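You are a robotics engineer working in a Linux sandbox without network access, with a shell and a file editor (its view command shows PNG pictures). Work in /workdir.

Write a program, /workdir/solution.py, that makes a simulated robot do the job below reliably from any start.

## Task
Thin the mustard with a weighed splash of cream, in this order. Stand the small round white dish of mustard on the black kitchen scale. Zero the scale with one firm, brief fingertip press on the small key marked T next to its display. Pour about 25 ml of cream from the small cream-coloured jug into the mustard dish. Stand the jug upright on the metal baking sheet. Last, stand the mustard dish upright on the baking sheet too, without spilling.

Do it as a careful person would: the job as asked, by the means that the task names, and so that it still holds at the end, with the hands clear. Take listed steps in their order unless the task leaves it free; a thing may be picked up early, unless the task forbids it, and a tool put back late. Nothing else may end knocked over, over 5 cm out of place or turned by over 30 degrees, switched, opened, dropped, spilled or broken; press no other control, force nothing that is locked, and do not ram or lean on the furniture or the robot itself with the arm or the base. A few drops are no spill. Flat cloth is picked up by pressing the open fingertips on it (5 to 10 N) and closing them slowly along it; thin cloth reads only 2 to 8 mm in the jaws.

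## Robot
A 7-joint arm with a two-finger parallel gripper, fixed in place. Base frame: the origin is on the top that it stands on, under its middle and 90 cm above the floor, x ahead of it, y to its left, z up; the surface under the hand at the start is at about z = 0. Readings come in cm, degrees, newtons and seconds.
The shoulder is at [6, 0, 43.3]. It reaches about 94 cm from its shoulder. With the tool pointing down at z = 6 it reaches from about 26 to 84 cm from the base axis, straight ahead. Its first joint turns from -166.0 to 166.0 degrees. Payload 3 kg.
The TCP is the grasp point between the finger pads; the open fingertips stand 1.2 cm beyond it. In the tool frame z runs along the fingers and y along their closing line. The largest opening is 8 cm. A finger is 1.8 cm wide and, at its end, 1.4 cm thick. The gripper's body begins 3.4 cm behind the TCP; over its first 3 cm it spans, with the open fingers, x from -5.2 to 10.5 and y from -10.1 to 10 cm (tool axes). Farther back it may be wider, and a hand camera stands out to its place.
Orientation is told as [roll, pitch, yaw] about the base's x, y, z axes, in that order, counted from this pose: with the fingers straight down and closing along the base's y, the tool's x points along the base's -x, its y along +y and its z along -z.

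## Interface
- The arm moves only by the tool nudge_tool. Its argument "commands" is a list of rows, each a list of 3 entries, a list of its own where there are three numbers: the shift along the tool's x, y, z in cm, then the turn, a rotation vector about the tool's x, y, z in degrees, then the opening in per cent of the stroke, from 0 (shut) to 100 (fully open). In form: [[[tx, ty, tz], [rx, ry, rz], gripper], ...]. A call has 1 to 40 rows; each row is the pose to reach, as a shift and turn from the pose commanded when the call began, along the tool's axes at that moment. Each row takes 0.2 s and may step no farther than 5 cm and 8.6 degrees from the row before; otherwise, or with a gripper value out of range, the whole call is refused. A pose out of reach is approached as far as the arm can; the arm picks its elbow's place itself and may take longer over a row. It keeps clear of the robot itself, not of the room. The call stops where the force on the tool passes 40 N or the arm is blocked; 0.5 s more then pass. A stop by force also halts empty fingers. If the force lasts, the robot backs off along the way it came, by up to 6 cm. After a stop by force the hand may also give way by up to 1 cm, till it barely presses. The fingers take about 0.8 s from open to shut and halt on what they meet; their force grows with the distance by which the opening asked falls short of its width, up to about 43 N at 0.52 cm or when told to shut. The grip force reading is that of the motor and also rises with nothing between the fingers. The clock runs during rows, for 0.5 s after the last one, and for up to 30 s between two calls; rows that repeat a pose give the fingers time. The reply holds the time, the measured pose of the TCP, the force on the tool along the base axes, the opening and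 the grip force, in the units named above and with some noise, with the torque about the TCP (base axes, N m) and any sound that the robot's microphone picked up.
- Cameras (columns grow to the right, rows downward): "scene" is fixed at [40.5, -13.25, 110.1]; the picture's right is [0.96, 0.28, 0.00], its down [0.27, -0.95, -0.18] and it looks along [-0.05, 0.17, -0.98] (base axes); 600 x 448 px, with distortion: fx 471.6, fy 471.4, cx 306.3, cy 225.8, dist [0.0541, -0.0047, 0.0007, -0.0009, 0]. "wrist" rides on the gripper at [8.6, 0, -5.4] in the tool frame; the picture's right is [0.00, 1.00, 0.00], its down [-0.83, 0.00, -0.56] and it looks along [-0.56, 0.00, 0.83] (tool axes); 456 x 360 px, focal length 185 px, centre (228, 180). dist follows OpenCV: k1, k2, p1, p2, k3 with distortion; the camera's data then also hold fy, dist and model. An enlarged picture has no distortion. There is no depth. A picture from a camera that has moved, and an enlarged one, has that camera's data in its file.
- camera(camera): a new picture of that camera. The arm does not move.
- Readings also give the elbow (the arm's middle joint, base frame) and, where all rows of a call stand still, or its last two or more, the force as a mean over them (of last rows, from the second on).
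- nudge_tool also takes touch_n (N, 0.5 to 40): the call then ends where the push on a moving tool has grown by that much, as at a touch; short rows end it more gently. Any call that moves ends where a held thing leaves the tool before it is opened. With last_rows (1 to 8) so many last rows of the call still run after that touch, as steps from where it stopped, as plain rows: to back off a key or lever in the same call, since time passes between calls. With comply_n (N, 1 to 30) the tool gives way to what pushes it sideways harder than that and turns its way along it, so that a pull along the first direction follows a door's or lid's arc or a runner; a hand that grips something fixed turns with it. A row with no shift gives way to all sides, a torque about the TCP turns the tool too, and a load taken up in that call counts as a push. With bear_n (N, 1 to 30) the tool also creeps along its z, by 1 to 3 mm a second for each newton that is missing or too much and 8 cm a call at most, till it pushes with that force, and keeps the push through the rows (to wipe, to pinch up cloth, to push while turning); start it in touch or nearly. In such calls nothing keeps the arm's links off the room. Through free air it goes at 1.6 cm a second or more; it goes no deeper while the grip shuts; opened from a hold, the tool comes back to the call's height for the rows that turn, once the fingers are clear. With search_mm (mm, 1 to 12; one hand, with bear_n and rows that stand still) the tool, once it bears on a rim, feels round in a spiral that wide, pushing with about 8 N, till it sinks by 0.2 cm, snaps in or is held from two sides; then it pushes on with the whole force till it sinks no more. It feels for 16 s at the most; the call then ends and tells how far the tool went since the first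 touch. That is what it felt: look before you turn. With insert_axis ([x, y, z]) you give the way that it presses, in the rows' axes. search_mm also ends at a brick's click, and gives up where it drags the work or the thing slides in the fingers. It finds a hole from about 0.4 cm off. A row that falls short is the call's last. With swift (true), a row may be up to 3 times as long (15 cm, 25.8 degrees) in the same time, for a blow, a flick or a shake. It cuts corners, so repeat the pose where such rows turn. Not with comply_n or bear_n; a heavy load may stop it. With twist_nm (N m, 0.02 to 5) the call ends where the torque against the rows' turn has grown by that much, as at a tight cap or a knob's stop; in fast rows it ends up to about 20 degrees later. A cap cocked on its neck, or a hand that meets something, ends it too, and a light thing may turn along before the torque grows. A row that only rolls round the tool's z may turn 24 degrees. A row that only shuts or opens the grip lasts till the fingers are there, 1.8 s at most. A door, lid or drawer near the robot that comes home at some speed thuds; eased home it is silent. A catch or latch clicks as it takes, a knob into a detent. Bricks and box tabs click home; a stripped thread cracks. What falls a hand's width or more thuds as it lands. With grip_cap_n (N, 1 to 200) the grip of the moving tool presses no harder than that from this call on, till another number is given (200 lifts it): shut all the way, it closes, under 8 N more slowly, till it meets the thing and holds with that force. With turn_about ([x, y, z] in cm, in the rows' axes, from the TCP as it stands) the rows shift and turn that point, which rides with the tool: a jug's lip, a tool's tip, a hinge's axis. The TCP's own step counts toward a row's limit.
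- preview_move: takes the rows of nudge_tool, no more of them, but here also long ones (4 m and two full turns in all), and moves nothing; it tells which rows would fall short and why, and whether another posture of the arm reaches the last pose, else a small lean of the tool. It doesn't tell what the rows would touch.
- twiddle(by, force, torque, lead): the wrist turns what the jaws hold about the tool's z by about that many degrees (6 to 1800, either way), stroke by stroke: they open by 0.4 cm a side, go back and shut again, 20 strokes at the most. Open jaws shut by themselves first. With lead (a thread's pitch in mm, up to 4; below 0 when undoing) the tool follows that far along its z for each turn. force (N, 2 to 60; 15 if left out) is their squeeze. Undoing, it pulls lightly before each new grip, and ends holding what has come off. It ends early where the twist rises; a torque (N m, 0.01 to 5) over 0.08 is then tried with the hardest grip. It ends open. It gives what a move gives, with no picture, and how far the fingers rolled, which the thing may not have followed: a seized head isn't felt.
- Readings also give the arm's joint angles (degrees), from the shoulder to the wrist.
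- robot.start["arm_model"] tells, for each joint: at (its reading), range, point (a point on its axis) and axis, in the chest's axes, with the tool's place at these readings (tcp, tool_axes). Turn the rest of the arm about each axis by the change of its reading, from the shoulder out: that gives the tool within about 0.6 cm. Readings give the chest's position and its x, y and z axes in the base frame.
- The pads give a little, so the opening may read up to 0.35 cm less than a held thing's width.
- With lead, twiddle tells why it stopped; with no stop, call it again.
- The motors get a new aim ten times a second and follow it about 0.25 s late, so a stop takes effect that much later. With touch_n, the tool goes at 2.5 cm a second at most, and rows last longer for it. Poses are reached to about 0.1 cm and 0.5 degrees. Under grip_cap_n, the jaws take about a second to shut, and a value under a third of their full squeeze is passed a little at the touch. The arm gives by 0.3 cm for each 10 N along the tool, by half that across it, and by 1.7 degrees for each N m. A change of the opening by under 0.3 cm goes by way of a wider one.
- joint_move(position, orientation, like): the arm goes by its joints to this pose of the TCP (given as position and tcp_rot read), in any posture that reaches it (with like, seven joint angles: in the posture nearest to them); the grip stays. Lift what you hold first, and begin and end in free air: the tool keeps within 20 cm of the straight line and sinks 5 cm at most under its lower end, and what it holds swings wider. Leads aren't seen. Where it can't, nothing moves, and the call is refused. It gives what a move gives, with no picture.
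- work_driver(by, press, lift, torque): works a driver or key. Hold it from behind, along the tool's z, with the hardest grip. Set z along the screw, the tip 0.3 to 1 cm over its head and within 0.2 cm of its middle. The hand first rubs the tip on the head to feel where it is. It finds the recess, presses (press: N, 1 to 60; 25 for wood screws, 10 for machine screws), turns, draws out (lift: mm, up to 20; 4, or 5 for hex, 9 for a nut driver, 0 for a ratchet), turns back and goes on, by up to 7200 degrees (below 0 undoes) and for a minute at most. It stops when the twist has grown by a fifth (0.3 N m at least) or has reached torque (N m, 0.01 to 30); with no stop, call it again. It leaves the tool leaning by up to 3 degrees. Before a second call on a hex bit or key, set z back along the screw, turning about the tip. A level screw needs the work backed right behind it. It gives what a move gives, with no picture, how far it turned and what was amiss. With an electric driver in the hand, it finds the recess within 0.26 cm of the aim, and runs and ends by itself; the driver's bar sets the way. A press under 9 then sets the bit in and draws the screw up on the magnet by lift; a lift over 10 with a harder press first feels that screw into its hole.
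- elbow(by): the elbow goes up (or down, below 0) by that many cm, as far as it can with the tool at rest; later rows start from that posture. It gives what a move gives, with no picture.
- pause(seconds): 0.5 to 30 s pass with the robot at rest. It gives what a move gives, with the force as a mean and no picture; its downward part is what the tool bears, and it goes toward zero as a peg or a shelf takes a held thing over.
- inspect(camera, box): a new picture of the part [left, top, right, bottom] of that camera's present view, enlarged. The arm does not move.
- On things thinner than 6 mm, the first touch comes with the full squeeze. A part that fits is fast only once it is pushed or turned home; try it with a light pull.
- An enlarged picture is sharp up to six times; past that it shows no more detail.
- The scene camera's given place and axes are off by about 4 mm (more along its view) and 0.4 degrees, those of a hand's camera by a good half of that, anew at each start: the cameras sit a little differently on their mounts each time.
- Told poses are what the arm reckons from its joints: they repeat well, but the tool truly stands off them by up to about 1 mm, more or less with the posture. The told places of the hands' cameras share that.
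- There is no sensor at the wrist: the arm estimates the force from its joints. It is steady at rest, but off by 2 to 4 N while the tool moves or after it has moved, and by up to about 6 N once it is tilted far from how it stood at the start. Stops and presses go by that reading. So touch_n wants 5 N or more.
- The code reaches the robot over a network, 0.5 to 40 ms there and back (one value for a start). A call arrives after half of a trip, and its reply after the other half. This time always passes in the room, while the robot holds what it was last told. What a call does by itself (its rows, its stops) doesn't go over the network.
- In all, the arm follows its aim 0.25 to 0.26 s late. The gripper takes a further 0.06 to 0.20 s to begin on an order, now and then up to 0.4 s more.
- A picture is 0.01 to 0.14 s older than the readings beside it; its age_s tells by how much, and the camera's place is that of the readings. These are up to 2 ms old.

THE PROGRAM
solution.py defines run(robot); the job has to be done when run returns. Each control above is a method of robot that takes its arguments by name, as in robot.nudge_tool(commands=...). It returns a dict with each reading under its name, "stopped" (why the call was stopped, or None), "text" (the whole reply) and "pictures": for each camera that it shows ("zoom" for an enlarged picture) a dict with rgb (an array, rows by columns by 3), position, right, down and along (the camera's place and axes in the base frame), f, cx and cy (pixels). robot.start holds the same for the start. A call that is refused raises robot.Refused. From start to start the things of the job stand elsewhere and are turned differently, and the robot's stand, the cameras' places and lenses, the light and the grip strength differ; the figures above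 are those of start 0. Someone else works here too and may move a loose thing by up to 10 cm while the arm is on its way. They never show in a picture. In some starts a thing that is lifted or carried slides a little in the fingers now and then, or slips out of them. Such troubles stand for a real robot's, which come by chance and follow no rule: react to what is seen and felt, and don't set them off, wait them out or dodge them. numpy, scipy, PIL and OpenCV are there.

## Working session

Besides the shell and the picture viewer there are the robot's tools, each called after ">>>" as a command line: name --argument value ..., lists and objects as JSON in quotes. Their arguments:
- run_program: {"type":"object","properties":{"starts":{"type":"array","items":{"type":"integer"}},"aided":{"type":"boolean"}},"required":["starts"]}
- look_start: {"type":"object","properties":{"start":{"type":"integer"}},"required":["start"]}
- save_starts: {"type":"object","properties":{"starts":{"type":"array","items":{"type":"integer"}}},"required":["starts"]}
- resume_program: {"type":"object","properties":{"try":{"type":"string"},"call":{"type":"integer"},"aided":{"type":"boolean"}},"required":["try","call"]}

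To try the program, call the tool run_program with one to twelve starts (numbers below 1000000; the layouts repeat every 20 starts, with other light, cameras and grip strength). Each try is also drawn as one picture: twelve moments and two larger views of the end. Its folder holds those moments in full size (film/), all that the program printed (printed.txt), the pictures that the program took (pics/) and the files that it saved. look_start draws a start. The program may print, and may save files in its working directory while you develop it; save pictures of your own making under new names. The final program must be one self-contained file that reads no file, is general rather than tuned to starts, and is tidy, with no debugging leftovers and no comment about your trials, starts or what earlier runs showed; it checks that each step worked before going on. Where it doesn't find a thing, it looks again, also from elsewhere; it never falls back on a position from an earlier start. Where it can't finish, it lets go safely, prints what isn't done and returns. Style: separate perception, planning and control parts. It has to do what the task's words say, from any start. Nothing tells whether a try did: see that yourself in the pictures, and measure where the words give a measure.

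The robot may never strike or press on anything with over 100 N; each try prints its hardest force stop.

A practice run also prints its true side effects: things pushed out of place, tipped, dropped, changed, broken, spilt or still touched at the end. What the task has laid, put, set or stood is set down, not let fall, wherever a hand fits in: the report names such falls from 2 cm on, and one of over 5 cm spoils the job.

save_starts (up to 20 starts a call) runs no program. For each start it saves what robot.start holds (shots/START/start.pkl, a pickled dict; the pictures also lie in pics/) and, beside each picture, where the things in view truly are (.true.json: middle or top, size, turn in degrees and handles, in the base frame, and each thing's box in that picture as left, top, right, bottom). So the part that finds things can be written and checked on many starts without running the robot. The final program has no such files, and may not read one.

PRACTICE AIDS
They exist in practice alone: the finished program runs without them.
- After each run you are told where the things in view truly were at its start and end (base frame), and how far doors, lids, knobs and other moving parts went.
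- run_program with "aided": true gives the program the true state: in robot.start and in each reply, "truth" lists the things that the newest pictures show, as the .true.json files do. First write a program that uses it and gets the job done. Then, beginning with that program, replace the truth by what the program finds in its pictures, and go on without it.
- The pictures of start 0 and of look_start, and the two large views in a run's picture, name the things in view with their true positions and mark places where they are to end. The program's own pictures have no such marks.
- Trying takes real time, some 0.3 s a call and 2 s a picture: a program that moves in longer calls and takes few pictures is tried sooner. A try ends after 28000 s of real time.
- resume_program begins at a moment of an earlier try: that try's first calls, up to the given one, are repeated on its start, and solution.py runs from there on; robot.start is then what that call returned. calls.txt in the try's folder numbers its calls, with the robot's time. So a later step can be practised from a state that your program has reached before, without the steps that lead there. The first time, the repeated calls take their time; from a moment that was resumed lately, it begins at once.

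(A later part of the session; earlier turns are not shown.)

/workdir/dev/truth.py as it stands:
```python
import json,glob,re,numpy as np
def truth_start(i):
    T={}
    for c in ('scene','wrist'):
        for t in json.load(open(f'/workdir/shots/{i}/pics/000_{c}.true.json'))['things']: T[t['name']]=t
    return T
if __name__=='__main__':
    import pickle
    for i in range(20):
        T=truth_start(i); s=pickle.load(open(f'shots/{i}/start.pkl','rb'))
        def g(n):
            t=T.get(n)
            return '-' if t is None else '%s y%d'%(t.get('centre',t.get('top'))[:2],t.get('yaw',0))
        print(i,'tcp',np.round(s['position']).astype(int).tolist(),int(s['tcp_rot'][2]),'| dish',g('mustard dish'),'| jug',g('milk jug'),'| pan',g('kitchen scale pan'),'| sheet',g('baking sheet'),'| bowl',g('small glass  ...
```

```bash
cd /workdir; cat dev/p2_perception.py
```

```text
# ---------------------------------------------------------------------------------------------------------------------
# Perception. Things are found by laying their outlines over the edges in a picture of the wrist camera.
# ---------------------------------------------------------------------------------------------------------------------

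def edge_field(rgb):
    """For each pixel, how clear an edge is (0 to about 1) and twice the angle of its normal, as two channels."""
    shade = cv2.GaussianBlur(np.log(rgb + 25.0), (0, 0), 0.7)
    slope = (cv2.Sobel(shade, -1, 1, 0) + 1j * cv2.Sobel(shade, -1, 0, 1)) / 8
    square = (slope ** 2).mean(2)
    strength = np.abs(square).astype(np.float32)
    field = square / (0.5 * strength + cv2.GaussianBlur(strength, (0, 0), 2.0) + 0.018 ** 2)
    return np.dstack([field.real, field.imag]).astype(np.float32)


def edge_along(run):
    """What edge_field holds on a clear edge that runs along these vectors."""
    x, y = run[..., 0], run[..., 1]
    return np.stack([y * y - x * x, -2 * x * y], -1) / np.maximum(x * x + y * y, 1e-12)[..., None]


class View:
    """A picture with its camera. Hulls (convex clouds of points) that stand in the way are masked out."""

    def __init__(self, picture, eye_shift=0.0, hulls=()):
        self.rgb = np.asarray(picture["rgb"], np.float32)
        self.eye = np.asarray(picture["position"], float) + eye_shift
        self.axes = np.array([picture["right"], picture["down"], picture["along"]], float)
        self.f, self.centre = picture["f"], np.array([picture["cx"], picture["cy"]])
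        self.clear = self.outside(hulls)
        self.fields = {}

    def outside(self, hulls):
        """An image that is 1 where none of these hulls shows, and 0 elsewhere."""
        image = np.ones(self.rgb.shape[:2], np.float32)
        for hull in hulls:
            cv2.fillConvexPoly(image, cv2.convexHull(np.round(self.pixels(hull)).astype(np.int32)), 0.0)
        return cv2.erode(image, np.ones((5, 5), np.uint8), borderValue=0)

    def pixels(self, points):
        seen = (np.asarray(points) - self.eye) @ self.axes.T
        return seen[..., :2] / np.maximum(seen[..., 2:], 0.05) * self.f + self.centre

    def sample(self, image, points):
        """The image's values at a row or a grid of points; zero outside the picture."""
        values = cv2.remap(image, np.atleast_3d(self.pixels(points).T).T.astype(np.float32), None, cv2.INTER_LINEAR)
        return values.reshape(np.shape(points)[:-1] + image.shape[2:])

    def colours(self, points):
        """Red, green and blue of those of the points that are in view."""
        seen = self.sample(self.clear, points) > 0.5
        return self.sample(self.rgb, points)[seen].T + 1.0 if seen.any() else np.ones((3, 1))

    def field(self, blur):
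        if not self.fields:
            self.fields[0] = edge_field(self.rgb) * self.clear[..., None]
        if blur not in self.fields:
            self.fields[blur] = cv2.GaussianBlur(self.fields[0], (0, 0), blur)
        return self.fields[blur]

    def traced(self, shape, pose, count=160):
        """Strokes spread evenly over what the picture shows of an outline, their length in pixels, and their share of it."""
        pairs = shape.outline(pose.own(self.eye))
        seen = self.sample(self.clear, pose(pairs.mean(1))) > 0.5
        run = np.cumsum(seen * np.linalg.norm(np.diff(self.pixels(pose(pairs)), axis=1)[:, 0], axis=1))
        lengths = np.linalg.norm(pairs[:, 1] - pairs[:, 0], axis=1)
        return pairs[np.searchsorted(run, (np.arange(count) + 0.5) / count * run[-1])], run[-1], lengths @ seen / lengths.sum()

    def agreement(self, pairs, blur=0):
        """For sets of strokes (sets x strokes x 2 x 3): how well each set lies on edges that run its way."""
        ends = self.pixels(pairs)
        field = cv2.remap(self.field(blur), ends.mean(-2).astype(np.float32), None, cv2.INTER_LINEAR)
        return (field * edge_along(ends[..., 1, :] - ends[..., 0, :])).sum(-1).mean(-1)


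@dataclass
class Match:
    pose: Pose
    score: float
    share: float


def fit(view, shape, start, spread, about=np.zeros(3), rounds=9, crowd=300):
    """Move an outline onto the picture's edges by drawing ever narrower crowds of poses round the best ones.

    spread: how far off start may be, as a shift along its x, y, z and a yaw and a pitch about its point about.
    """
    random = np.random.default_rng(0)
    spread = np.asarray(spread, float)

    def moved(steps):
        axes = turned(start.yaw + steps[..., 3], start.pitch + steps[..., 4])
        return start(about + steps[..., :3]) - axes @ about, axes

    def pose_at(step):
        return Pose(moved(step)[0], start.yaw + step[3], start.pitch + step[4])

    middle, scatter = np.zeros(5), np.eye(5)
    for _ in range(rounds):
        pairs = view.traced(shape, pose_at(middle * spread))[0]
        draws = random.multivariate_normal(middle, scatter, crowd)
        origins, axes = moved(draws * spread)
        placed = (pairs.reshape(-1, 3) @ axes.transpose(0, 2, 1) + origins[:, None]).reshape(crowd, -1, 2, 3)
        wander = np.median(view.pixels(placed[:, ::8, 0]).std(0).max(-1))
        blur = max(b for b in (0, 1, 2, 4) if b <= wander / 2)
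        best = draws[np.argsort(-view.agreement(placed, blur))[:crowd // 15]]
        middle, scatter = best.mean(0), 1.3 * np.cov(best.T) + 0.06 * scatter
    pose = pose_at(middle * spread)
    pairs, _, share = view.traced(shape, pose)
    return Match(pose, float(view.agreement(pose(pairs)[None])[0]), share)


def rough_poses(view, shape, around, reach, count):
    """The likeliest poses of a thing's rim within reach of a point on what it stands on."""
    cell = 0.25 if len(shape.yaws) == 1 else 0.4
    half = int(span(shape.rim).max() / cell) + 1
    ticks = np.arange(-int(reach / cell) - half, int(reach / cell) + half + 1) * cell
    ground = around + np.dstack([*np.meshgrid(ticks, ticks), np.zeros((len(ticks),) * 2)])
    level = ground + shape.rim[..., 2].mean() * UP
    clear = cv2.erode(view.sample(view.clear, level), np.ones((3, 3), np.uint8))
    field = cv2.GaussianBlur(edge_field(view.sample(view.rgb, level)) * clear[..., None], (0, 0), 0.8)
    scores = []
    for yaw in shape.yaws:
        pairs = Pose(np.zeros(3), yaw)(shape.rim)
        column, row = np.round(pairs.mean(1)[:, :2] / cell).astype(int).T + half
        kernel = np.zeros((2 * half + 1, 2 * half + 1, 2), np.float32)
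        np.add.at(kernel, (row, column), edge_along(pairs[:, 1] - pairs[:, 0]))
        scores.append(sum(cv2.filter2D(field[..., k], -1, kernel[..., k], borderType=cv2.BORDER_CONSTANT) for k in (0, 1)))
    score, yaw = np.max(scores, 0), np.take(shape.yaws, np.argmax(scores, 0))
    possible = (span(ground - around) < reach) & (span(ground - SHOULDER) > 16.0) & (span(ground - SHOULDER) < 88.0)
    peaks = (score == cv2.dilate(score, np.ones((9, 9), np.uint8))) & (score > 0) & possible
    order = np.argsort(-score[peaks])[:count]
    return [Pose(p, float(y)) for p, y in zip(ground[peaks][order], yaw[peaks][order])]


def best_turn(view, shape, place):
    """The yaw at which a round thing's handle and spout account for the most edges."""
    def gain(pose):
        pairs, length, _ = view.traced(shape, pose)
        return (view.agreement(pose(pairs)[None], 1)[0] - 0.15) * length

    return max((Pose(place, turn) for turn in shape.turns), key=gain)


def coloured_right(view, shape, pose):
    """Whether the colours fit: mustard in a white dish, a pale window in a dark scale, a grey sheet."""
    def blueness(points):
        _, green, blue = view.colours(pose(points))
        return blue / green

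    def greens(points):
        return view.colours(pose(points))[1]

    if shape is DISH:
        rim = np.median(blueness(ring(3.85, 2.85)))
        return rim > 0.62 and np.percentile(blueness(np.vstack([ring(r, 1.0) for r in (0.8, 1.8, 2.8)])), 15) < 0.87 * rim
    if shape is SCALE:
        window = oblong(1.8, 5.2, 0.1, 0.0, 0.3) + SCALE.display.middle
        return np.median(greens(window)) > 1.3 * np.percentile(greens(oblong(19.5, 14.0, 1.0, 1.8, 1.0)), 25)
    if shape is SHEET:
        return np.percentile(blueness(box(np.arange(-15, 16, 2), np.arange(-9, 10, 2), (0.4,))), 30) > 0.72
    return True


def locate(view, shape, around, reach):
    """The best match of a thing standing upright within reach of a point on its support, or None."""
    found = []
    for pose in rough_poses(view, shape, around, reach, 4):
        match = fit(view, shape, pose, (0.3, 0.3, 0.0, shape.yaw_doubt, 0.0), rounds=6, crowd=120)
        if len(shape.turns) > 1 and match.score > 0.3:
            pose = best_turn(view, shape, match.pose.p)
            match = fit(view, shape, pose, (0.2, 0.2, 0.0, shape.yaw_doubt, 0.0), rounds=6, crowd=120)
        if match.score > shape.least_score and match.share > 0.55 and coloured_right(view, shape, match.pose):
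            found.append(match)
    return max(found, key=lambda match: match.score, default=None)


def still_there(view, shape, pose):
    """Whether what little shows of a large thing fits its old pose about as well as any pose nearby."""
    def evidence(start):
        match = fit(view, shape, start, (0.3, 0.3, 0.0, shape.yaw_doubt, 0.0), rounds=6, crowd=120)
        return (match.score - 0.2) * match.share

    return all(evidence(pose) > 0.75 * evidence(other) for other in rough_poses(view, shape, pose.p, 12.0, 2))


def camera_offset(picture, tool, opening):
    """How far the camera sits off its told place, in the tool's frame, from where the picture shows the fingers."""
    match = fit(View(picture), Hand(opening), tool, (0.3, 0.3, 0.3, 0.0, 0.0))
    return -tool.own(match.pose.p), match.score


def held_pose(view, shape, expected, tcp):
    """Where a thing hangs in the fingers. It may have slid, and swung about their closing line."""
    pivot = expected.own(tcp)
    found = []
    for swing in (0.0, 7.0, 14.0, 22.0, -7.0):
        axes = turned(expected.yaw, expected.pitch + swing)
        start = Pose(tcp - axes @ pivot, expected.yaw, expected.pitch + swing)
        found.append(fit(view, shape, start, (0.3, 0.08, 0.35, 0.5, 3.5), pivot, rounds=7, crowd=200))
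    return max(found, key=lambda match: match.score - 0.002 * abs(match.pose.pitch - expected.pitch))


def table_cover(view, ground, hulls):
    """For a grid of points on the table's level: which are in view beside these hulls, show wood, and show clutter."""
    red, green, blue = np.moveaxis(view.sample(cv2.GaussianBlur(view.rgb, (0, 0), 0.8), ground) + 1.0, -1, 0)
    seen = (view.sample(view.clear * view.outside(hulls), ground) > 0.99) & (span(ground - view.eye) < 0.9 * view.eye[2])
    wood = seen & (red > 35) & (blue < 0.56 * red) & (green > 0.5 * red) & (green < 0.9 * red)
    floor = red < 0.35 * np.median(np.r_[red[wood], 100.0])
    clutter = cv2.morphologyEx((seen & ~wood & ~floor).astype(np.uint8), cv2.MORPH_OPEN, np.ones((3, 3), np.uint8))
    return seen, wood, clutter > 0


FONT = """
..+####+.. ...+##+... ..+####+.. ..+####+.. .....###+. .########. ..+####+.. +########+ ..+####+.. ..+####+.. ...........
.+######+. .+####+... .+######+. .#######+. ....+###+. .#####+++. .+######+. +########+ .###++###. .+######+. ...........
.###..+##. .##+##+... +##+..+##. +##+..+##. ...+####+. .##+...... .##+..+#+. ......+##. .##+..+##+ .##+..+##. ....++.....
.##+...##+ .+..##+... .++...+##. .++...+##. ...##+##+. .##+...... +##....... .....+##+. .##+..+##+ +##....##+ ..+####+##+
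.##+...##+ ....##+... ......+##. ......###. ..+#+.##+. .##+++++.. +##.+++... .....##+.. .##+..+##. +##....##+ ..###++###+
+##+...##+ ....##+... .....+##+. ...+###+.. ..##..##+. .#######+. +#######+. ....+##... ..######.. .##+..+##+ .+##+..+##+
+##+...##+ ....##+... ....+##+.. ...+###+.. .##+..##+. .##+++###+ +###++###. ....##+... .+######+. .###++###+ .+##....##+
+##+...##+ ....##+... ...+##+... ....++###. +#+...##+. ......+##+ +##+..+##+ ...+##.... .##+..+##+ ..####+##+ .+##....##+
.##+...##+ ....##+... ..###+.... ......+##+ ####+####+ .......##+ +##....##+ ...###.... +##....##+ ...++..##+ .+##....##+
.##+..+##. ....##+... .+##+..... +##....##+ ########## +++....##+ +##+..+##+ ...##+.... +##....##+ ......+##. .+##....##+
.+##+.###. ...+##+... +###+++++. +##+++###+ ......##+. +##+..+##. .###++###. ..+##+.... +##+..+##+ .##+..##+. .+##+..+##+
..######+. +########+ +########+ .+######+. ......##+. .+######+. .+######+. ..+##..... .+######+. .+######.. ..+####+##+
...+##+... .+++++++++ ++++++++++ ..+###++.. ......+++. ..++##++.. ...+##++.. ..+#+..... ..++##++.. ..++##+... ...++++.##+
.......... .......... .......... .......... .......... .......... .......... .......... .......... .......... ........##+
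.......... .......... .......... .......... .......... .......... .......... .......... .......... .......... ..##+..+##.
.......... .......... .......... .......... .......... .......... .......... .......... .......... .......... ..+######+.
.......... .......... .......... .......... .......... .......... .......... .......... .......... .......... ....++++...
"""


def glyph(index):
    rows = [line.split()[index] for line in FONT.strip().splitlines()]
    levels = np.array([[".+#".index(mark) for mark in row] for row in rows], np.float32)
    return cv2.GaussianBlur(cv2.resize(np.pad(levels, ((1, 0), (0, 0))), None, fx=2, fy=2), (0, 0), 0.7)


def number_in(grey):
    """The number in a straightened picture of the display, in which a digit is 20 pixels wide; None if unclear."""
    grey = cv2.GaussianBlur(grey, (0, 0), 0.8) + 1.0
    ink = np.pad(1.0 - grey / cv2.morphologyEx(grey, cv2.MORPH_CLOSE, np.ones((11, 11))), 6)
    _, clearness, _, (column, row) = cv2.minMaxLoc(cv2.matchTemplate(ink, glyph(10), cv2.TM_CCOEFF_NORMED))
    # The text is centred, so the place of the unit tells how many digits there are and whether a minus leads them.
    off, count, sign = min((abs(48 + 10 * n + 6 * (s < 0) - column), n, s) for n, s in product((1, 2, 3), (1, -1)))
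    if clearness < 0.6 or off > 2 or row < 1:
        return None
    number = 0
    for left in column - 10 - 20 * np.arange(count, 0, -1):
        cell = ink[row - 1:row + 37, left - 2:left + 23]
        fits = np.array([cv2.matchTemplate(cell, glyph(digit), cv2.TM_CCOEFF_NORMED).max() for digit in range(10)])
        second, first = np.sort(fits)[-2:]
        if first < 0.72 or 1 - second < 1.3 * (1 - first):
            return None
        number = 10 * number + int(fits.argmax())
    return sign * number


def read_display(view, scale):
    """The grams that the scale shows in an enlarged picture; None if they are partly hidden or unclear."""
    match = fit(view, SCALE.display, scale, (0.3, 0.3, 0.1, 1.0, 0.0), SCALE.display.middle, rounds=7, crowd=120)
    y, x = np.meshgrid((48.5 - np.arange(98)) * 0.0585, (19.5 - np.arange(40)) * 0.0585)
    window = match.pose(SCALE.display.middle + np.dstack([x, y, 0 * x]))
    if view.sample(view.clear, window[4:-4, 8:-8]).min() < 0.5:
        return None
    return number_in(view.sample(view.rgb, window).mean(2))
```

```bash
cd /workdir; cat dev/p3_planning.py
```

```text
# ---------------------------------------------------------------------------------------------------------------------
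# Planning. A height map of the table rates grasps, places and routes.
# ---------------------------------------------------------------------------------------------------------------------

HOVER = 13.5            # with the TCP this high, the empty hand clears everything on the table
CLEARANCE = 2.6         # kept under a carried thing, which may sag in the fingers
CLUTTER_HEIGHT = 6.0    # taken for anything on the table that isn't a thing of the job
EASY_REACH = 36.0       # nearer to the shoulder than this, the arm has to swing its elbow aside
GROUND = np.dstack(np.meshgrid(np.arange(-30.0, 101.0), np.arange(-80.0, 91.0), 0.0))
SEARCH_SPOTS = SHOULDER + 38.0 * heading(np.array([35.0, -25.0, 80.0, -70.0, 5.0]))

# The way of the jug's lip: for each tilt, how far it is short of the dish's middle and above the dish's foot.
POUR_TILTS = 0.0, 30.0, 48.0, 56.0, 62.0
POUR_SHORT = 9.2, 4.5, 2.0, 0.8, 0.5
POUR_HEIGHT = 12.5, 10.7, 8.6, 7.4, 6.6
POUR_SIDES = 58.0, -58.0, 68.0, -68.0  # yaws of the jug against the scale's that keep the display in view


@dataclass(frozen=True)
class Pinch:
    """How a thing is taken."""
    points: tuple   # where the TCP may go, in the thing's frame
    leans: tuple    # how far the hand may lean back from it, the best first
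    opening: float  # to come down with, in per cent
    widths: tuple   # the least and the most that the shut jaws then read
    play: float     # how far the thing may slide before it has to be taken anew


# The dish is taken by its wall, the jug by the top of its handle. Leaning back keeps the display in view while pouring.
PINCHES = {DISH: Pinch(((0.0, 4.0, 2.9), (0.0, -4.0, 2.9)), (0.0,), 30.0, (0.25, 0.8), 0.55),
           JUG: Pinch(((-5.95, 0.0, 8.1),), (8.0, 0.0), 50.0, (0.95, 1.6), 0.75)}


@dataclass(frozen=True)
class Hold:
    """How a thing sits in the fingers: its foot in the hand's frame, and its swing about their closing line."""
    shape: Vessel
    foot: np.ndarray
    swing: float = 0.0

    def thing_at(self, hand):
        return Pose(hand(self.foot), hand.yaw, hand.pitch + self.swing)

    def hand_at(self, thing):
        pitch = thing.pitch - self.swing
        return Pose(thing.p - turned(thing.yaw, pitch) @ self.foot, thing.yaw, pitch)

    @cached_property
    def hand(self):
        """The hand in the thing's frame."""
        return self.hand_at(Pose(np.zeros(3)))

    @cached_property
    def wrist(self):
        return self.hand(25.0 * UP)

    @cached_property
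    def underside(self):
        return np.vstack([self.shape.underside, self.hand(Hand.underside)])

    @property
    def looseness(self):
        """About 0 for a fresh hold, and over 1 once the thing has slid or swung so far that it should be taken anew."""
        pinch = PINCHES[self.shape]
        return max(np.linalg.norm(self.hand.p - pinch.points, axis=1).min() / pinch.play, (self.swing - 8.0) / 13.0)


def cells(points):
    """Column and row in GROUND of each point."""
    return np.round(points[..., :2] - GROUND[0, 0, :2]).astype(np.int32)


def widened(grid, margin):
    return cv2.dilate(grid.astype(np.float32), cv2.getStructuringElement(cv2.MORPH_ELLIPSE, (2 * margin + 1,) * 2))


def height_map(hulls):
    heights = np.zeros(GROUND.shape[:2], np.float32)
    for hull in sorted(hulls, key=lambda hull: hull[:, 2].max()):
        cv2.fillConvexPoly(heights, cv2.convexHull(cells(hull)), float(hull[:, 2].max()))
    return heights


class Terrain:
    """A height map, widened by a narrow, a middling and a broad margin."""

    def __init__(self, heights):
        self.maps = np.array([widened(heights, margin) for margin in (1, 2, 4)])

    def depths(self, points):
        """For each margin and each cloud of points, how deep its deepest point lies in the terrain."""
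        column, row = np.moveaxis(np.clip(cells(points), 0, np.array(GROUND.shape[1::-1]) - 1), -1, 0)
        return (self.maps[:, row, column] - points[..., 2]).max(-1)

    def crowding(self, points):
        return np.array([12.0, 4.0, 1.0]) @ np.clip(self.depths(points), 0.0, 2.0)


class Scene:
    """What has been seen of the table: the poses of the job's things, bare wood, and clutter."""

    def __init__(self):
        self.poses = {}
        self.bare = np.zeros(GROUND.shape[:2], bool)
        self.clutter = np.zeros(GROUND.shape[:2], bool)

    def hulls(self, without=None):
        return [PLATFORM] + [pose(hull) for shape, pose in self.poses.items() if shape is not without for hull in shape.hulls]

    def terrain(self, without=None):
        return Terrain(np.maximum(height_map(self.hulls(without)), CLUTTER_HEIGHT * self.clutter))

    def note_cover(self, seen, wood, clutter):
        covered = height_map(self.hulls()) > 0
        self.bare = np.where(seen, wood, self.bare) & ~covered
        self.clutter = np.where(seen, clutter, self.clutter) & ~covered

    def distrust_around(self, shape):
        """Stop counting on bare wood where this thing may have been moved to."""
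        self.bare &= widened(height_map([self.poses[shape](hull) for hull in shape.hulls]), 10) == 0

    def over(self, point, support, margin=0.0):
        """Whether a point lies over the floor of the scale or the sheet, at least margin inside its edge."""
        return (support in self.poses and
                bool(np.all(np.abs(self.poses[support].own(point) - support.floor)[:2] < support.floor_size / 2 - margin)))

    def stands_on(self, shape, support):
        return shape in self.poses and self.over(self.poses[shape].p, support, 3.5)

    def under(self, point):
        """The point beneath this one on which a vessel would stand."""
        return point * FLAT + UP * max([support.floor[2] for support in (SCALE, SHEET) if self.over(point, support)] + [0.0])

    def spots_on(self, support, shape):
        """Where to stand a thing: on the pan away from the display, or on one half of the sheet, near its middle."""
        if support is SCALE:
            return self.poses[SCALE](SCALE.floor + [[2.0, 0.0, 0.0]])
        spots = self.poses[SHEET](box((-8.0, 8.0), (-3.0, 0.0, 3.0), (SHEET.floor[2],)))
        room = span(spots - self.poses[JUG if shape is DISH else DISH].p)
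        return spots[room >= min(14.0, room.max())]

    def bare_spots(self, near):
        """The nearest places on the table with room for a thing."""
        spots = GROUND[::2, ::2][widened(~self.bare, 6)[::2, ::2] == 0]
        return spots[np.argsort(span(spots - near))[:60]]


def wound(yaw, point):
    """The same heading, counted so that the wrist can turn to it at this point."""
    middle = bearing(point - SHOULDER) + 45.0
    return middle + wrap(yaw - middle)


def strain(points, yaws):
    """How awkward the arm finds it to have its wrist at these points, with the hand at these yaws."""
    reach, twist = span(points - SHOULDER), yaws - bearing(points - SHOULDER)
    return (0.4 * np.maximum(EASY_REACH - reach, 0.0) + 0.4 * np.maximum(reach - 70.0, 0.0) +
            0.01 * np.abs(twist) + 0.2 * np.maximum(np.abs(twist - 45.0) - 135.0, 0.0))


def stance_cost(terrain, hold, thing):
    return terrain.crowding(thing(hold.underside)) + strain(thing(hold.wrist), thing.yaw)


def lookout(spot, height):
    """The hand's pose that has its camera at this height, looking at a spot on the table."""
    reach, yaw = span(spot - SHOULDER), bearing(spot - SHOULDER)
    eye_reach = np.clip(reach - 6.0, 30.0, 48.0)
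    pitch = Hand.camera_lean - np.degrees(np.arctan2(reach - eye_reach, height))
    return Pose(SHOULDER + eye_reach * heading(yaw) + height * UP - turned(yaw, pitch) @ Hand.camera, yaw, pitch)


def hovering(hand):
    return Pose(hand.p * FLAT + HOVER * UP, hand.yaw, hand.pitch)


def plan_travel(start, goal):
    """The way of the empty hand between two poses above the things: out from the base, round it, and in again."""
    def polar(pose):
        return np.array([span(pose.p - SHOULDER), pose.p[2], bearing(pose.p - SHOULDER), pose.yaw, pose.pitch])

    def at_least(values, reach, height):
        return np.r_[np.maximum(values[:2], (reach, height)), values[2:]]

    a, b = polar(start), polar(goal)
    corners = [a, at_least(a, EASY_REACH, 0.0), at_least(a, EASY_REACH, 16.0),
               at_least(b, EASY_REACH, 16.0), at_least(b, EASY_REACH, 0.0), b]
    steps = np.vstack([np.linspace(one, other, 16) for one, other in zip(corners, corners[1:])])
    return [Pose(SHOULDER + reach * heading(side) + z * UP, yaw, pitch) for reach, z, side, yaw, pitch in steps]


def plan_grasp(scene, shape):
    """The hold to take on a thing, and the thing's pose with the yaw that the hand then has."""
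    terrain, pose, pinch = scene.terrain(shape), scene.poses[shape], PINCHES[shape]
    holds = [Hold(shape, -turned(0.0, lean) @ point, lean) for point in pinch.points for lean in pinch.leans]
    yaws = np.arange(0.0, 360.0, 10.0) if shape is DISH else [pose.yaw]
    grasps = [(hold, Pose(pose.p, wound(yaw, Pose(pose.p, yaw)(hold.wrist)))) for hold in holds for yaw in yaws]
    return min(grasps, key=lambda grasp: stance_cost(terrain, *grasp) + pinch.leans.index(grasp[0].swing))


def plan_place(scene, hold, now, spots):
    """The best pose on one of these spots for a thing that is now in the hand."""
    terrain = scene.terrain(hold.shape)
    places = [Pose(spot, now.yaw + turn) for spot in spots for turn in np.arange(-120.0, 121.0, 15.0)]
    return min(places, key=lambda place: stance_cost(terrain, hold, place) + 0.1 * span(place.p - now.p)
               + 0.012 * abs(place.yaw - now.yaw))


def plan_route(scene, hold, start, goal):
    """The legs along which to carry a thing upright till it hangs over the goal: straight up, then a low, level curve."""
    terrain = scene.terrain(hold.shape)
    midway = Pose((start.p + goal.p) / 2, bearing(goal.p - start.p))
    t = np.linspace(0.0, 1.0, 41)

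    def route(lead, bend, haste):
        places = np.stack([(1 - t) ** 2, 2 * t * (1 - t), t ** 2], 1) @ [start.p, midway([lead, bend, 0.0]), goal.p] * FLAT
        yaws = start.yaw + (goal.yaw - start.yaw) * (t + haste * t * (1 - t))
        cloud = hold.underside @ turned(yaws).transpose(0, 2, 1) + places[:, None]
        height = max(terrain.depths(cloud)[0].max(), goal.p[2]) + CLEARANCE
        cost = (span(np.diff(places, axis=0)).sum() + 6.0 * height + abs(haste) +
                3.0 * terrain.crowding(cloud + (height - 1.0) * UP).mean() +
                10.0 * strain(places + turned(yaws) @ hold.wrist, yaws).mean())
        return cost, places + height * UP, yaws

    options = product((-12.0, 0.0, 12.0), np.arange(-42.0, 43.0, 6.0), (-1.0, 0.0, 1.0))
    _, places, yaws = min((route(*option) for option in options), key=lambda rated: rated[0])
    effort = np.cumsum(np.maximum(span(np.diff(places, axis=0)) / 16.0, np.abs(np.diff(yaws)) / 70.0))
    cuts = 1 + np.searchsorted(effort, np.linspace(0.0, effort[-1], int(effort[-1]) + 2)[1:-1])
    return [[Pose(places[k], yaws[k]) for k in leg] for leg in np.split(np.arange(len(t)), np.r_[1, cuts + 1]) if len(leg)]


def plan_presses(scene):
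    """Poses of the shut hand with its fingertips on the scale's key, the best first."""
    terrain, scale = scene.terrain(), scene.poses[SCALE]
    point = scale(SCALE.key) + Hand.tip * UP
    hands = [Pose(point, wound(scale.yaw + turn, point)) for turn in (0.0, 35.0, -35.0, 70.0, -70.0)]
    return sorted(hands, key=lambda hand: terrain.crowding(hand(Hand.underside)) + strain(hand.p, hand.yaw))


def stand_by(scene, side):
    """Where the jug waits before a pour from this side, so that the camera sees the dish past it."""
    dish = scene.poses[DISH].p
    yaw = wound(scene.poses[SCALE].yaw + side, dish)
    return Pose(Pose(dish, yaw)([-7.0, 12.0 * np.sign(side), 0.0]), yaw)


def pouring(dish, tilt):
    """The jug's pose at this tilt, pouring along the x axis of the dish's pose."""
    lip = dish([-np.interp(tilt, POUR_TILTS, POUR_SHORT), 0.0, np.interp(tilt, POUR_TILTS, POUR_HEIGHT)])
    return Pose(lip - turned(dish.yaw, tilt) @ JUG.lip, dish.yaw, tilt)
```

```bash
cd /workdir; cat dev/p4_control.py; cat dev/debug.py; cat dev/build.sh; cat dev/dv.py
```

```text
# ---------------------------------------------------------------------------------------------------------------------
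# Control. Any step that goes amiss raises Trouble; the job then frees the hand, looks again and takes up what is left.
# ---------------------------------------------------------------------------------------------------------------------

# Paces: top speeds in cm/s and degrees/s.
BRISK, STEADY, GENTLE, CREEP = (22.0, 38.0), (12.0, 30.0), (6.0, 15.0), (1.6, 5.0)
ROW_TIME, ROWS_PER_CALL = 0.2, 40
TOOL_AXES = np.diag([-1.0, 1.0, -1.0])  # the robot's tool frame within the hand's frame used here

CREAM_GRAMS, CREAM_SLACK = 25, 2        # cream weighs about 1 g per ml
GRAMS_PER_DEGREE = 5.0                  # what more tilt yields once the cream runs
SAFE_TILT, DRY_TILT, STEEPEST_TILT = 46.0, 56.0, 88.0
EMPTY = 0.15                            # shut jaws that read less hold nothing
MOST_TROUBLES = 12


class Trouble(Exception):
    """A step did not go as planned."""


class Arm:
    """Moves the hand through poses, and checks that it got there."""

    def __init__(self, robot):
        self.robot, self.grip = robot, 100.0
        self.take(robot.start)

    def take(self, reply):
        self.reply, self.width, self.joints = reply, reply["gripper_width"], reply["joint angles"]
        self.axes = Rotation.from_euler("xyz", reply["tcp_rot"], degrees=True).as_matrix()
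        position, x, y = np.array(reply["position"], float), self.axes[:, 0], self.axes[:, 1]
        rough_yaw = bearing(position - SHOULDER) - self.joints[6]
        yaw = rough_yaw + wrap(bearing(y) - 90.0 - rough_yaw)
        self.pose = Pose(position, yaw, np.degrees(np.arctan2(-x[2], x @ heading(yaw))))

    def nudge(self, poses, **guards):
        """One call with a row for each pose; tells whether it was stopped."""
        tool = self.axes @ TOOL_AXES
        rows = [[((pose.p - self.pose.p) @ tool).tolist(),
                 Rotation.from_matrix(tool.T @ pose.axes @ TOOL_AXES).as_rotvec(degrees=True).tolist(), self.grip]
                for pose in poses]
        self.take(self.robot.nudge_tool(commands=rows, **guards))
        return bool(self.reply["stopped"])

    def glide(self, poses, pace, **guards):
        """Go through the poses with an eased start and end; tells whether the arm was stopped on the way."""
        knots = np.array([[*pose.p, pose.yaw, pose.pitch] for pose in [self.pose, *poses]])
        steps = np.diff(knots, axis=0)
        times = np.maximum(np.linalg.norm(steps[:, :3], axis=1) / pace[0], np.linalg.norm(steps[:, 3:], axis=1) / pace[1])
        clock = np.r_[0.0, np.cumsum(times + 1e-6)]
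        t = np.r_[np.linspace(0.0, 1.0, int(1.5 * clock[-1] / ROW_TIME) + 2)[1:], 1.0]
        eased = np.stack([np.interp(t * t * (3 - 2 * t) * clock[-1], clock, column) for column in knots.T], -1)
        rows = [Pose(values[:3], *values[3:]) for values in eased]
        return any(self.nudge(rows[k:k + ROWS_PER_CALL], **guards) for k in range(0, len(rows), ROWS_PER_CALL))

    def move(self, poses, pace, **guards):
        if self.glide(poses, pace, **guards):
            raise Trouble(self.reply["stopped"])
        goal = poses[-1]
        if np.linalg.norm(goal.p - self.pose.p) > 0.8 or np.abs(goal.axes - self.pose.axes).max() > 0.06:
            raise Trouble("the arm fell short of its aim")

    def set_grip(self, opening):
        self.grip = opening
        self.take(self.robot.nudge_tool(commands=[[[0.0] * 3, [0.0] * 3, opening]]))

    def pause(self, seconds):
        self.take(self.robot.pause(seconds=seconds))

    def rise(self):
        if self.pose.p[2] < HOVER - 0.5:
            self.glide([hovering(self.pose)], STEADY)

    def travel(self, goal, opening):
        """Take the empty hand to a pose above the things."""
        self.rise()
        self.grip = opening
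        self.move(plan_travel(self.pose, goal), BRISK)

    def straighten(self):
        """High above the table, undo a sideways swing of the elbow that would bring the joints to their limits."""
        if abs(self.joints[2]) > 35.0:
            upright = [float(bearing(self.pose.p - SHOULDER)), 10.0, 0.0, 130.0, 0.0, 60.0, 0.0]
            with suppress(self.robot.Refused):
                self.take(self.robot.joint_move(position=self.reply["position"], orientation=self.reply["tcp_rot"], like=upright))


class Camera:
    """Takes views with the wrist camera, with the hand masked out and the camera's place corrected."""

    def __init__(self, robot, arm):
        self.robot, self.arm = robot, arm
        self.offset, self.trust = np.zeros(3), 0.5
        self.first_view, self.first_hand = self.view_of(robot.start["pictures"]["wrist"]), arm.pose

    def view_of(self, picture, hulls=()):
        hand = self.arm.pose
        if self.arm.width > 7.5:
            offset, score = camera_offset(picture, hand, self.arm.width)
            if score > self.trust:
                self.offset, self.trust = offset, score
        return View(picture, hand.axes @ self.offset, [hand(hull) for hull in Hand(self.arm.width).hulls] + list(hulls))

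    def view(self, hulls=()):
        return self.view_of(self.robot.camera(camera="wrist")["pictures"]["wrist"], hulls)

    def close_up(self, point, radius, hulls=()):
        """An enlarged view of what lies round a point, or None if the point is out of the picture."""
        corners = self.first_view.pixels(self.first_hand(self.arm.pose.own(point + ring(radius, 0.0))))
        size = self.first_view.rgb.shape[1::-1]
        if np.any(corners.mean(0) < 0) or np.any(corners.mean(0) > size):
            return None
        frame = np.clip([corners.min(0), corners.max(0)], 0, size).astype(int).ravel().tolist()
        return self.view_of(self.robot.inspect(camera="wrist", box=frame)["pictures"]["zoom"], hulls)


class Worker:
    """The skills that the job is made of: looking, picking, carrying, setting down and reading the scale."""

    def __init__(self, robot):
        self.arm = Arm(robot)
        self.camera = Camera(robot, self.arm)
        self.scene = Scene()
        self.hold = None
        self.doubted = set()

    @property
    def load(self):
        """The pose of the held thing."""
        return self.hold.thing_at(self.arm.pose)

    def load_hulls(self):
        return [self.load(hull) for hull in self.hold.shape.hulls] if self.hold else []

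    def find(self, view, shape, around, reach):
        """A thing's match in a view; a vessel is taken to stand on whatever lies beneath it."""
        support = self.scene.under if shape in PINCHES else (lambda point: point * FLAT)
        match = locate(view, shape, support(around), reach)
        if match and abs(support(match.pose.p)[2] - match.pose.p[2]) > 0.1:
            match = locate(view, shape, support(match.pose.p), 3.0)
        return match

    def look_down(self, spot, height):
        self.arm.travel(lookout(spot, height), 100.0)
        self.arm.straighten()
        return self.camera.view()

    def survey(self):
        """Look over the whole table, from further places too while a thing is missing."""
        earlier, scores, views = self.scene.poses, {}, []
        self.scene.poses = {}
        for spot in SEARCH_SPOTS:
            views.append(self.look_down(spot, 52.0))
            for shape in THINGS:
                match = self.find(views[-1], shape, spot, 50.0)
                if match and match.score > scores.get(shape, 0.0):
                    known = shape in earlier and span(earlier[shape].p - match.pose.p) < 1.0
                    self.scene.poses[shape], scores[shape] = earlier[shape] if known else match.pose, match.score
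            if len(views) > 1 and len(scores) == len(THINGS):
                break
        for view in views:
            self.scene.note_cover(*table_cover(view, GROUND, self.scene.hulls()))
        missing = [shape for shape in THINGS if shape not in scores]
        if missing:
            raise Lost("found no upright " + " and no ".join(shape.name for shape in missing))

    def observe(self, *wanted):
        """Look down on these things to learn just where they are, and note any other thing in view that has moved."""
        view = self.look_down(self.scene.poses[wanted[0]].p, 38.0)
        for shape in THINGS:
            before = self.scene.poses[shape].p
            match = self.find(view, shape, before, 14.0)
            if match and (shape in wanted or match.score > 0.6 and span(match.pose.p - before) > 2.0):
                self.scene.poses[shape] = match.pose
            elif shape in wanted:
                raise Trouble(f"the {shape.name} is not where it was")
        self.scene.note_cover(*table_cover(view, GROUND, self.scene.hulls()))

    def confirm(self, shape, pose):
        """A vessel's pose as seen from where the hand is now; it must not have been moved."""
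        match = fit(self.camera.view(self.load_hulls()), shape, pose, (0.4, 0.4, 0.0, shape.yaw_doubt / 2, 0.0))
        if match.score < shape.least_score or span(match.pose.p - pose.p) > 1.5:
            raise Trouble(f"the {shape.name} is not where it was")
        return match.pose

    def pick(self, shape):
        self.observe(shape)
        hold, pose = plan_grasp(self.scene, shape)
        self.arm.travel(hovering(hold.hand_at(pose)), PINCHES[shape].opening)
        hand = hold.hand_at(self.confirm(shape, pose))
        self.arm.move([hovering(hand)], GENTLE)
        self.arm.move([hand], GENTLE, touch_n=9.0)
        self.arm.set_grip(0.0)
        thinnest, thickest = PINCHES[shape].widths
        if not thinnest < self.arm.width < thickest:
            self.arm.set_grip(PINCHES[shape].opening)
            raise Trouble(f"the fingers missed the {shape.name}")
        self.hold = hold

    def check_hold(self):
        """See whether the thing is still in the fingers, and how it hangs there."""
        shape, hand, expected = self.hold.shape, self.arm.pose, self.load
        if self.arm.width < EMPTY:
            raise Trouble(f"the {shape.name} slipped out of the fingers")
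        match = held_pose(self.camera.view(), shape, expected, hand.p)
        changed = np.linalg.norm(match.pose.p - expected.p) > 0.3 or abs(match.pose.pitch - expected.pitch) > 2.5
        if changed and match.score > 0.42:
            self.hold = Hold(shape, hand.own(match.pose.p), match.pose.pitch - hand.pitch)

    def move_load(self, poses, pace, most_looseness=np.inf):
        self.arm.move([self.hold.hand_at(pose) for pose in poses], pace)
        self.check_hold()
        if self.hold.looseness > most_looseness:
            raise Trouble(f"the {self.hold.shape.name} has slid in the fingers")

    def carry(self, goal, most_looseness=np.inf):
        """Bring the held thing upright over the goal, leg by leg. On the last leg, a slide is put up with."""
        lift, *legs = plan_route(self.scene, self.hold, self.load, goal)
        self.move_load(lift, GENTLE)
        for leg in legs:
            self.move_load(leg, STEADY, np.inf if leg is legs[-1] else most_looseness)

    def set_down(self, goal):
        """Lower the held thing till it is felt and seen to stand, and let go."""
        for _ in range(3):
            self.move_load([goal.shifted(1.2 * UP)], GENTLE)
            touched = self.arm.glide([self.hold.hand_at(goal.shifted(-0.8 * UP))], CREEP, touch_n=6.0)
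            self.check_hold()
            if touched and abs(self.load.pitch) < 5.0 and self.load.p[2] < goal.p[2] + 0.6:
                return self.release()
        raise Trouble(f"the {self.hold.shape.name} would not stand")

    def release(self):
        self.scene.poses[self.hold.shape] = Pose(self.scene.under(self.load.p), self.load.yaw)
        self.arm.set_grip(PINCHES[self.hold.shape].opening)
        self.hold = None
        self.arm.rise()

    def stand_on(self, support, most_looseness=np.inf):
        """Stand the held thing on the scale or the sheet, and look whether it is there."""
        shape = self.hold.shape
        goal = plan_place(self.scene, self.hold, self.load, self.scene.spots_on(support, shape))
        self.carry(goal, most_looseness)
        if support not in self.doubted and not still_there(self.camera.view(self.load_hulls()), support, self.scene.poses[support]):
            self.doubted.add(support)
            self.scene.distrust_around(support)
            raise Trouble(f"the {support.name} is not where it was")
        self.set_down(goal)
        self.observe(support, shape)
        if not self.scene.stands_on(shape, support):
            raise Trouble(f"the {shape.name} is not on the {support.name}")

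    def free_hand(self):
        """Set down whatever is in the fingers, on bare table if that can be done, and else right where it is."""
        spots = self.scene.bare_spots(self.arm.pose.p)
        if self.hold and self.arm.width > EMPTY and len(spots):
            with suppress(Trouble, self.arm.robot.Refused):
                goal = plan_place(self.scene, self.hold, self.load, spots)
                self.carry(goal)
                self.set_down(goal)
        if self.hold and self.arm.width > EMPTY:
            below = Pose(self.scene.under(self.load.p) - UP, self.load.yaw)
            self.arm.glide([self.hold.hand_at(below)], GENTLE, touch_n=6.0)
            self.release()
        self.hold = None
        self.arm.rise()

    def read_scale(self):
        """The grams on the display a moment from now; None if it can't be read from here."""
        scale = self.scene.poses[SCALE]
        for _ in range(3):
            self.arm.pause(0.8)
            view = self.camera.close_up(scale(SCALE.display.middle), 4.5, self.load_hulls())
            grams = read_display(view, scale) if view else None
            if grams is not None:
                return grams
        return None

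    def weigh(self):
        """The grams on the display once it has settled, or None."""
        before, grams = np.inf, self.read_scale()
        for _ in range(6):
            if grams not in (None, before):
                before, grams = grams, self.read_scale()
        return grams


class Lost(Exception):
    """A thing of the job is nowhere to be seen."""


class Job(Worker):
    """The steps of the job. Each starts from what has been seen, so it can be taken up again after a trouble."""

    def __init__(self, robot):
        super().__init__(robot)
        self.zeroed, self.cream = False, 0
        self.sides = list(POUR_SIDES)

    @property
    def poured(self):
        return self.cream >= CREAM_GRAMS - CREAM_SLACK

    def steps_left(self):
        poured = self.poured
        steps = [("stand the mustard dish on the scale", self.dish_to_scale, poured or self.scene.stands_on(DISH, SCALE)),
                 ("zero the scale", self.zero_scale, self.zeroed),
                 ("pour the cream", self.pour_cream, poured),
                 ("stand the jug on the baking sheet", self.jug_to_sheet, poured and self.scene.stands_on(JUG, SHEET)),
                 ("stand the dish on the baking sheet", self.dish_to_sheet, poured and self.scene.stands_on(DISH, SHEET))]
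        return [(words, step) for words, step, done in steps if not done]

    def dish_to_scale(self):
        self.pick(DISH)
        self.stand_on(SCALE, 1.0)

    def weigh_over_key(self, presses):
        """The first of these pressing poses from above which the display can be read, and what it shows."""
        for hand in presses:
            self.arm.travel(hovering(hand), 0.0)
            grams = self.weigh()
            if grams is not None:
                return hand, grams
        raise Trouble("the display can't be read")

    def zero_scale(self):
        presses = plan_presses(self.scene)
        hand, grams = self.weigh_over_key(presses)
        if grams != 0:
            self.arm.move([hand.shifted(0.8 * UP)], GENTLE, touch_n=9.0)
            heights = 0.5, 0.2, -0.1, -0.4, -0.7, -1.0, 0.3, 1.8
            self.arm.nudge([hand.shifted(height * UP) for height in heights], touch_n=6.0, last_rows=2)
            _, grams = self.weigh_over_key(presses[presses.index(hand):])
        if grams != 0:
            raise Trouble(f"the scale shows {grams} g after the press")
        self.zeroed = True

    def pour_cream(self):
        self.pick(JUG)
        waiting = stand_by(self.scene, self.sides[0])
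        self.carry(waiting, 1.0)
        try:
            dish = Pose(self.confirm(DISH, self.scene.poses[DISH]).p, waiting.yaw)
        except Trouble:
            self.scene.distrust_around(SCALE)
            raise
        self.move_load([pouring(dish, 0.0)], STEADY, 1.0)
        try:
            for tilt in (30.0, SAFE_TILT, DRY_TILT):
                self.tilt_jug(dish, tilt, 1.5)
            self.meter(dish)
            self.tilt_jug(dish, SAFE_TILT)
            self.cream = self.weigh() or self.cream
        finally:
            if self.arm.width > EMPTY:
                self.tilt_jug(dish, 0.0)
        if not self.poured:
            raise Trouble(f"only {self.cream} g of cream is in the dish")

    def tilt_jug(self, dish, tilt, most_looseness=np.inf):
        self.move_load([pouring(dish, between) for between in np.linspace(self.load.pitch, tilt, 12)[1:]], GENTLE, most_looseness)

    def meter(self, dish):
        """Tilt the jug a little further whenever the scale stands still, till the cream is in."""
        tilt = DRY_TILT
        while self.cream < CREAM_GRAMS - 1:
            grams = self.read_scale()
            if grams is None:
                self.sides.append(self.sides.pop(0))
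                raise Trouble("the display can't be read")
            if grams < -CREAM_SLACK:
                raise Trouble("the dish is off the scale")
            if tilt > STEEPEST_TILT:
                raise Lost("no more cream comes out of the jug")
            if grams == self.cream:
                tilt += np.clip(0.7 * (CREAM_GRAMS - grams) / GRAMS_PER_DEGREE, 0.3, 2.0)
                self.arm.move([self.hold.hand_at(pouring(dish, tilt))], CREEP)
            self.cream = grams

    def jug_to_sheet(self):
        if not self.hold:
            self.pick(JUG)
        self.stand_on(SHEET)

    def dish_to_sheet(self):
        self.pick(DISH)
        self.stand_on(SHEET)
        self.observe(SHEET, DISH, JUG)


def run(robot):
    job, last_trouble = Job(robot), None
    for _ in range(MOST_TROUBLES):
        try:
            job.free_hand()
            job.survey()
            while job.steps_left():
                job.steps_left()[0][1]()
            print(f"Done: {job.cream} g of cream is in the mustard; the jug and the dish stand on the baking sheet.")
            return
        except (Trouble, robot.Refused) as trouble:
            last_trouble = trouble
        except Lost as lost:
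            last_trouble = lost
            break
    with suppress(robot.Refused):
        job.free_hand()
    print(f"Stopped, as {last_trouble}. Not done: " + "; ".join(words for words, _ in job.steps_left()) + ".")


# ---- development logging (not part of the final program)
import functools, time as _time, pickle as _pickle
_LOG = None
def _log(*a):
    global _LOG
    if _LOG is None: _LOG = open("log.txt", "w")
    print(*a, file=_LOG, flush=True)
def _s(x):
    if isinstance(x, Pose): return "P(%s y%.0f p%.0f)" % (np.round(x.p, 1).tolist(), x.yaw, x.pitch)
    if isinstance(x, Match): return "M(%s s%.2f sh%.2f)" % (_s(x.pose), x.score, x.share)
    if isinstance(x, Hold): return "H(%s sw%.1f L%.2f)" % (np.round(x.foot, 2).tolist(), x.swing, x.looseness)
    if isinstance(x, View): return "view"
    if hasattr(x, "name"): return x.name
    if isinstance(x, np.ndarray): return str(np.round(x, 2).tolist()) if x.size < 5 else "array%s" % (x.shape,)
    if isinstance(x, (list, tuple)): return "[" + " ".join(map(_s, x)) + "]" if len(x) < 6 else "[%d.. %s]" % (len(x), _s(x[-1]))
    if isinstance(x, float): return "%.2f" % x
    return type(x).__name__ if isinstance(x, (Scene, Worker, Arm, dict)) else str(x)
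def _wrap(f, before=False):
    @functools.wraps(f)
    def g(*a, **k):
        if before: _log(">>", f.__name__, *map(_s, a[1:]))
        try: r = f(*a, **k)
        except (Trouble, Lost) as e:
            if not getattr(e, "told", 0): _log("!! TROUBLE", f.__name__, e); print("trouble:", f.__name__, str(e)[:100])
            e.told = 1; raise
        except Exception as e:
            if not getattr(e, "told", 0): _log("!! ERROR", f.__name__, repr(e)); print("error:", f.__name__, repr(e)[:200])
            e.told = 1; raise
        if not before: _log("     ", f.__name__, *map(_s, a), "->", _s(r))
        return r
    return g
for _n in "locate still_there held_pose read_display camera_offset plan_grasp plan_place plan_route".split(): globals()[_n] = _wrap(globals()[_n])
for _c, _ns in ((Worker, "survey observe confirm pick carry set_down release stand_on free_hand weigh"), (Job, "dish_to_scale zero_scale pour_cream meter jug_to_sheet dish_to_sheet")):
    for _n in _ns.split(): setattr(_c, _n, _wrap(getattr(_c, _n), True))
_take = Arm.take
def _take2(self, r):
    _take(self, r)
    _log("%6.1f" % r["time"], _s(self.pose), "w%.2f" % self.width, "q", np.round(self.joints).astype(int).tolist(), "F", np.round(r["contact_force"]).astype(int).tolist(), (r.get("stopped") or "")[:70], r.get("heard", ""))
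Arm.take = _take2
_view_of = Camera.view_of; _N = [0]; _STATE = []
def _view_of2(self, picture, hulls=()):
    v = _view_of(self, picture, hulls); _log("   pic", _N[0]); _N[0] += 1
    _STATE.append(dict(hand=(self.arm.pose.p, self.arm.pose.yaw, self.arm.pose.pitch), width=self.arm.width, offset=self.offset, hulls=list(hulls)))
    return v
Camera.view_of = _view_of2
_fit = fit
def fit(*a, **k):
    import sys
    r = _fit(*a, **k)
    if sys._getframe(1).f_code.co_name == "confirm": _log("      confirm", *map(_s, a[1:3]), "->", _s(r))
    return r
_ch = Worker.check_hold
def _ch2(self):
    h = self.hold; _ch(self)
    if self.hold is not h: _log("   HOLD", _s(self.hold))
Worker.check_hold = _ch2
_nc = Scene.note_cover; _MAPS = []
def _nc2(self, *a):
    _nc(self, *a); _MAPS.append((self.bare.copy(), self.clutter.copy(), height_map(self.hulls()).astype(np.float16)))
Scene.note_cover = _nc2
_run = run
def run(robot):
    t = _time.process_time()
    try: _run(robot)
    finally:
        _pickle.dump(dict(state=_STATE, maps=_MAPS), open("state.pkl", "wb")); _log("cpu %.0f" % (_time.process_time() - t))
#!/bin/bash
cd /workdir; cat dev/p0_head.py dev/p1_shapes.py dev/p2_perception.py dev/p3_planning.py dev/p4_control.py > solution.py
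[ "$1" = final ] || cat dev/debug.py >> solution.py
python3 -c "import ast;ast.parse(open('/workdir/solution.py').read())" && wc -l solution.py
import sys,json,glob,re,time,numpy as np,cv2
from PIL import Image
sys.path.insert(0,'/workdir/dev')
from vis import load
from truth import truth_start
for f in sorted(glob.glob('/workdir/dev/p[0-9]_*.py')): exec(compile(open(f).read(),f,'exec'))
def true_poses(i):
    T=truth_start(i%20); o={}
    d=T['mustard dish']; o['dish']=Pose(np.array(d['centre'])*FLAT,0.)
    j=T['milk jug']; o['jug']=Pose(np.array(j['centre'])*FLAT-1.87*heading(j['yaw']),j['yaw']-180.)
    s=T['kitchen scale pan']; o['scale']=Pose(np.array(s.get('top',s.get('centre')))*FLAT-1.8*heading(s['yaw']+90.),s['yaw']+90.)
    s=T['baking sheet']; o['sheet']=Pose(np.array(s.get('top',s.get('centre')))*FLAT,float(s['yaw']))
    return o
def draw(im,v,pairs,s,col=(0,255,0)):
    for a,b in (v.pixels(pairs)+0.5)*s-0.5:
        m=(a+b)/2; a=m+(a-m)*0.6; b=m+(b-m)*0.6
        if np.abs(m).max()<1e4: cv2.line(im,tuple(np.round(a*16).astype(int).tolist()),tuple(np.round(b*16).astype(int).tolist()),col,1,cv2.LINE_AA,4)
def show(v,items,s=2,crop=True,size=None,mask=False,pad=15):
    rgb=v.rgb*(0.6+0.4*v.clear[...,None]) if mask else v.rgb
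    if crop:
        P=np.vstack([v.pixels(pose(sh.outline(pose.own(v.eye)))).reshape(-1,2) for sh,pose in items]); lo=np.maximum(P.min(0)-pad,0); hi=np.minimum(P.max(0)+pad,v.rgb.shape[1::-1])
        if size: s=size/max(hi-lo)
    im=cv2.resize(np.clip(rgb,0,255).astype(np.uint8),None,fx=s,fy=s,interpolation=cv2.INTER_CUBIC)
    for sh,pose in items: draw(im,v,pose(sh.outline(pose.own(v.eye))),s)
    if crop: lo=(lo*s).astype(int); hi=(hi*s).astype(int); im=im[lo[1]:hi[1],lo[0]:hi[0]]
    return im
def tile(ims,cols,out='/tmp/m.png',labels=None):
    h=max(i.shape[0] for i in ims); w=max(i.shape[1] for i in ims); M=np.zeros((h*((len(ims)+cols-1)//cols),w*cols,3),np.uint8)
    for k,i in enumerate(ims):
        y,x=k//cols*h,k%cols*w; M[y:y+i.shape[0],x:x+i.shape[1]]=i if i.ndim==3 else i[...,None]
        if labels: cv2.putText(M,str(labels[k]),(x+3,y+14),0,0.5,(0,255,255),1,cv2.LINE_AA)
    Image.fromarray(M).save(out)
def corrected(pic,e):
    p=dict(pic); A=np.array([pic['right'],pic['down'],pic['along']]); p['position']=pic['position']+np.array(e[:3])@A
    B=Rotation.from_rotvec(e[3:6],degrees=True).as_matrix().T@A; p['right'],p['down'],p['along']=B; return p
def tool_of(pic):
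    "tool origin and axes (columns) from a wrist picture's camera"
    r,d,a=pic['right'],pic['down'],pic['along']; s,c=np.sin(np.radians(34.25)),np.cos(np.radians(34.25))
    x=-c*d-s*a; z=-s*d+c*a; R=np.stack([x,r,z],1); return pic['position']-R@np.array([8.57,0,-5.46]),R
def tool_pose(pic):
    p,R=tool_of(pic); x=-R[:,0]; y=R[:,1]; yaw=np.degrees(np.arctan2(-y[0],y[1])); return Pose(p,yaw,np.degrees(np.arctan2(-x[2],x@heading(yaw))))
def wview(f,off,w,extra=()):
    pic=load(f); t=tool_pose(pic); return View(pic,t.axes@off,[t(h) for h in Hand(w).hulls]+list(extra)),t
RUNS={int(d.split('start')[1]):d for d in glob.glob('/workdir/runs/008_start*')}
def run_events(d):
    "for each wrist picture of a logged run: (file, last log line before it)"
    calls={int(l.split()[0]):float(l.split()[1]) for l in open(d+'/calls.txt') if l[0].isdigit()}
    lines=[l for l in open(d+'/log.txt')]; out=[]; 
    cams=[(n,t) for n,t in calls.items() if [l for l in open(d+'/calls.txt') if l.startswith('%d '%n)][0].split()[3] in('camera','inspect')]
    fs=sorted(glob.glob(d+'/pics/*.json')); fs=[f for f in fs if '/000_' not in f]
    assert len(fs)==len(cams),(len(fs),len(cams))
    for f,(n,t) in zip(fs,cams):
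        l=[l for l in lines if float(l[:5])<=t+0.06][-1]; out.append((f[:-5],l))
    return out
import pickle
def rfiles(d): return [f[:-5] for f in sorted(glob.glob(d+'/pics/*.json')) if 'scene' not in f]
def rview(d,k,extra=()):
    S=pickle.load(open(d+'/state.pkl','rb'))['state'][k]; h=Pose(*S['hand'])
    return View(load(rfiles(d)[k]),h.axes@S['offset'],[h(x) for x in Hand(S['width']).hulls]+S['hulls']+list(extra)),h
def rlog(d,pat):
    "(picture number, line) for log lines matching pat"
    k=None; out=[]
    for l in open(d+'/log.txt'):
        if l.startswith('   pic'): k=int(l.split()[1])
        elif re.search(pat,l): out.append((k,l.rstrip()))
    return out
def poses_in(l): return [Pose(np.array(eval(a)),float(b),float(c)) for a,b,c in re.findall(r'P\((\[[^\]]*\]) y(\S+) p([^)]+)\)',l)]
```

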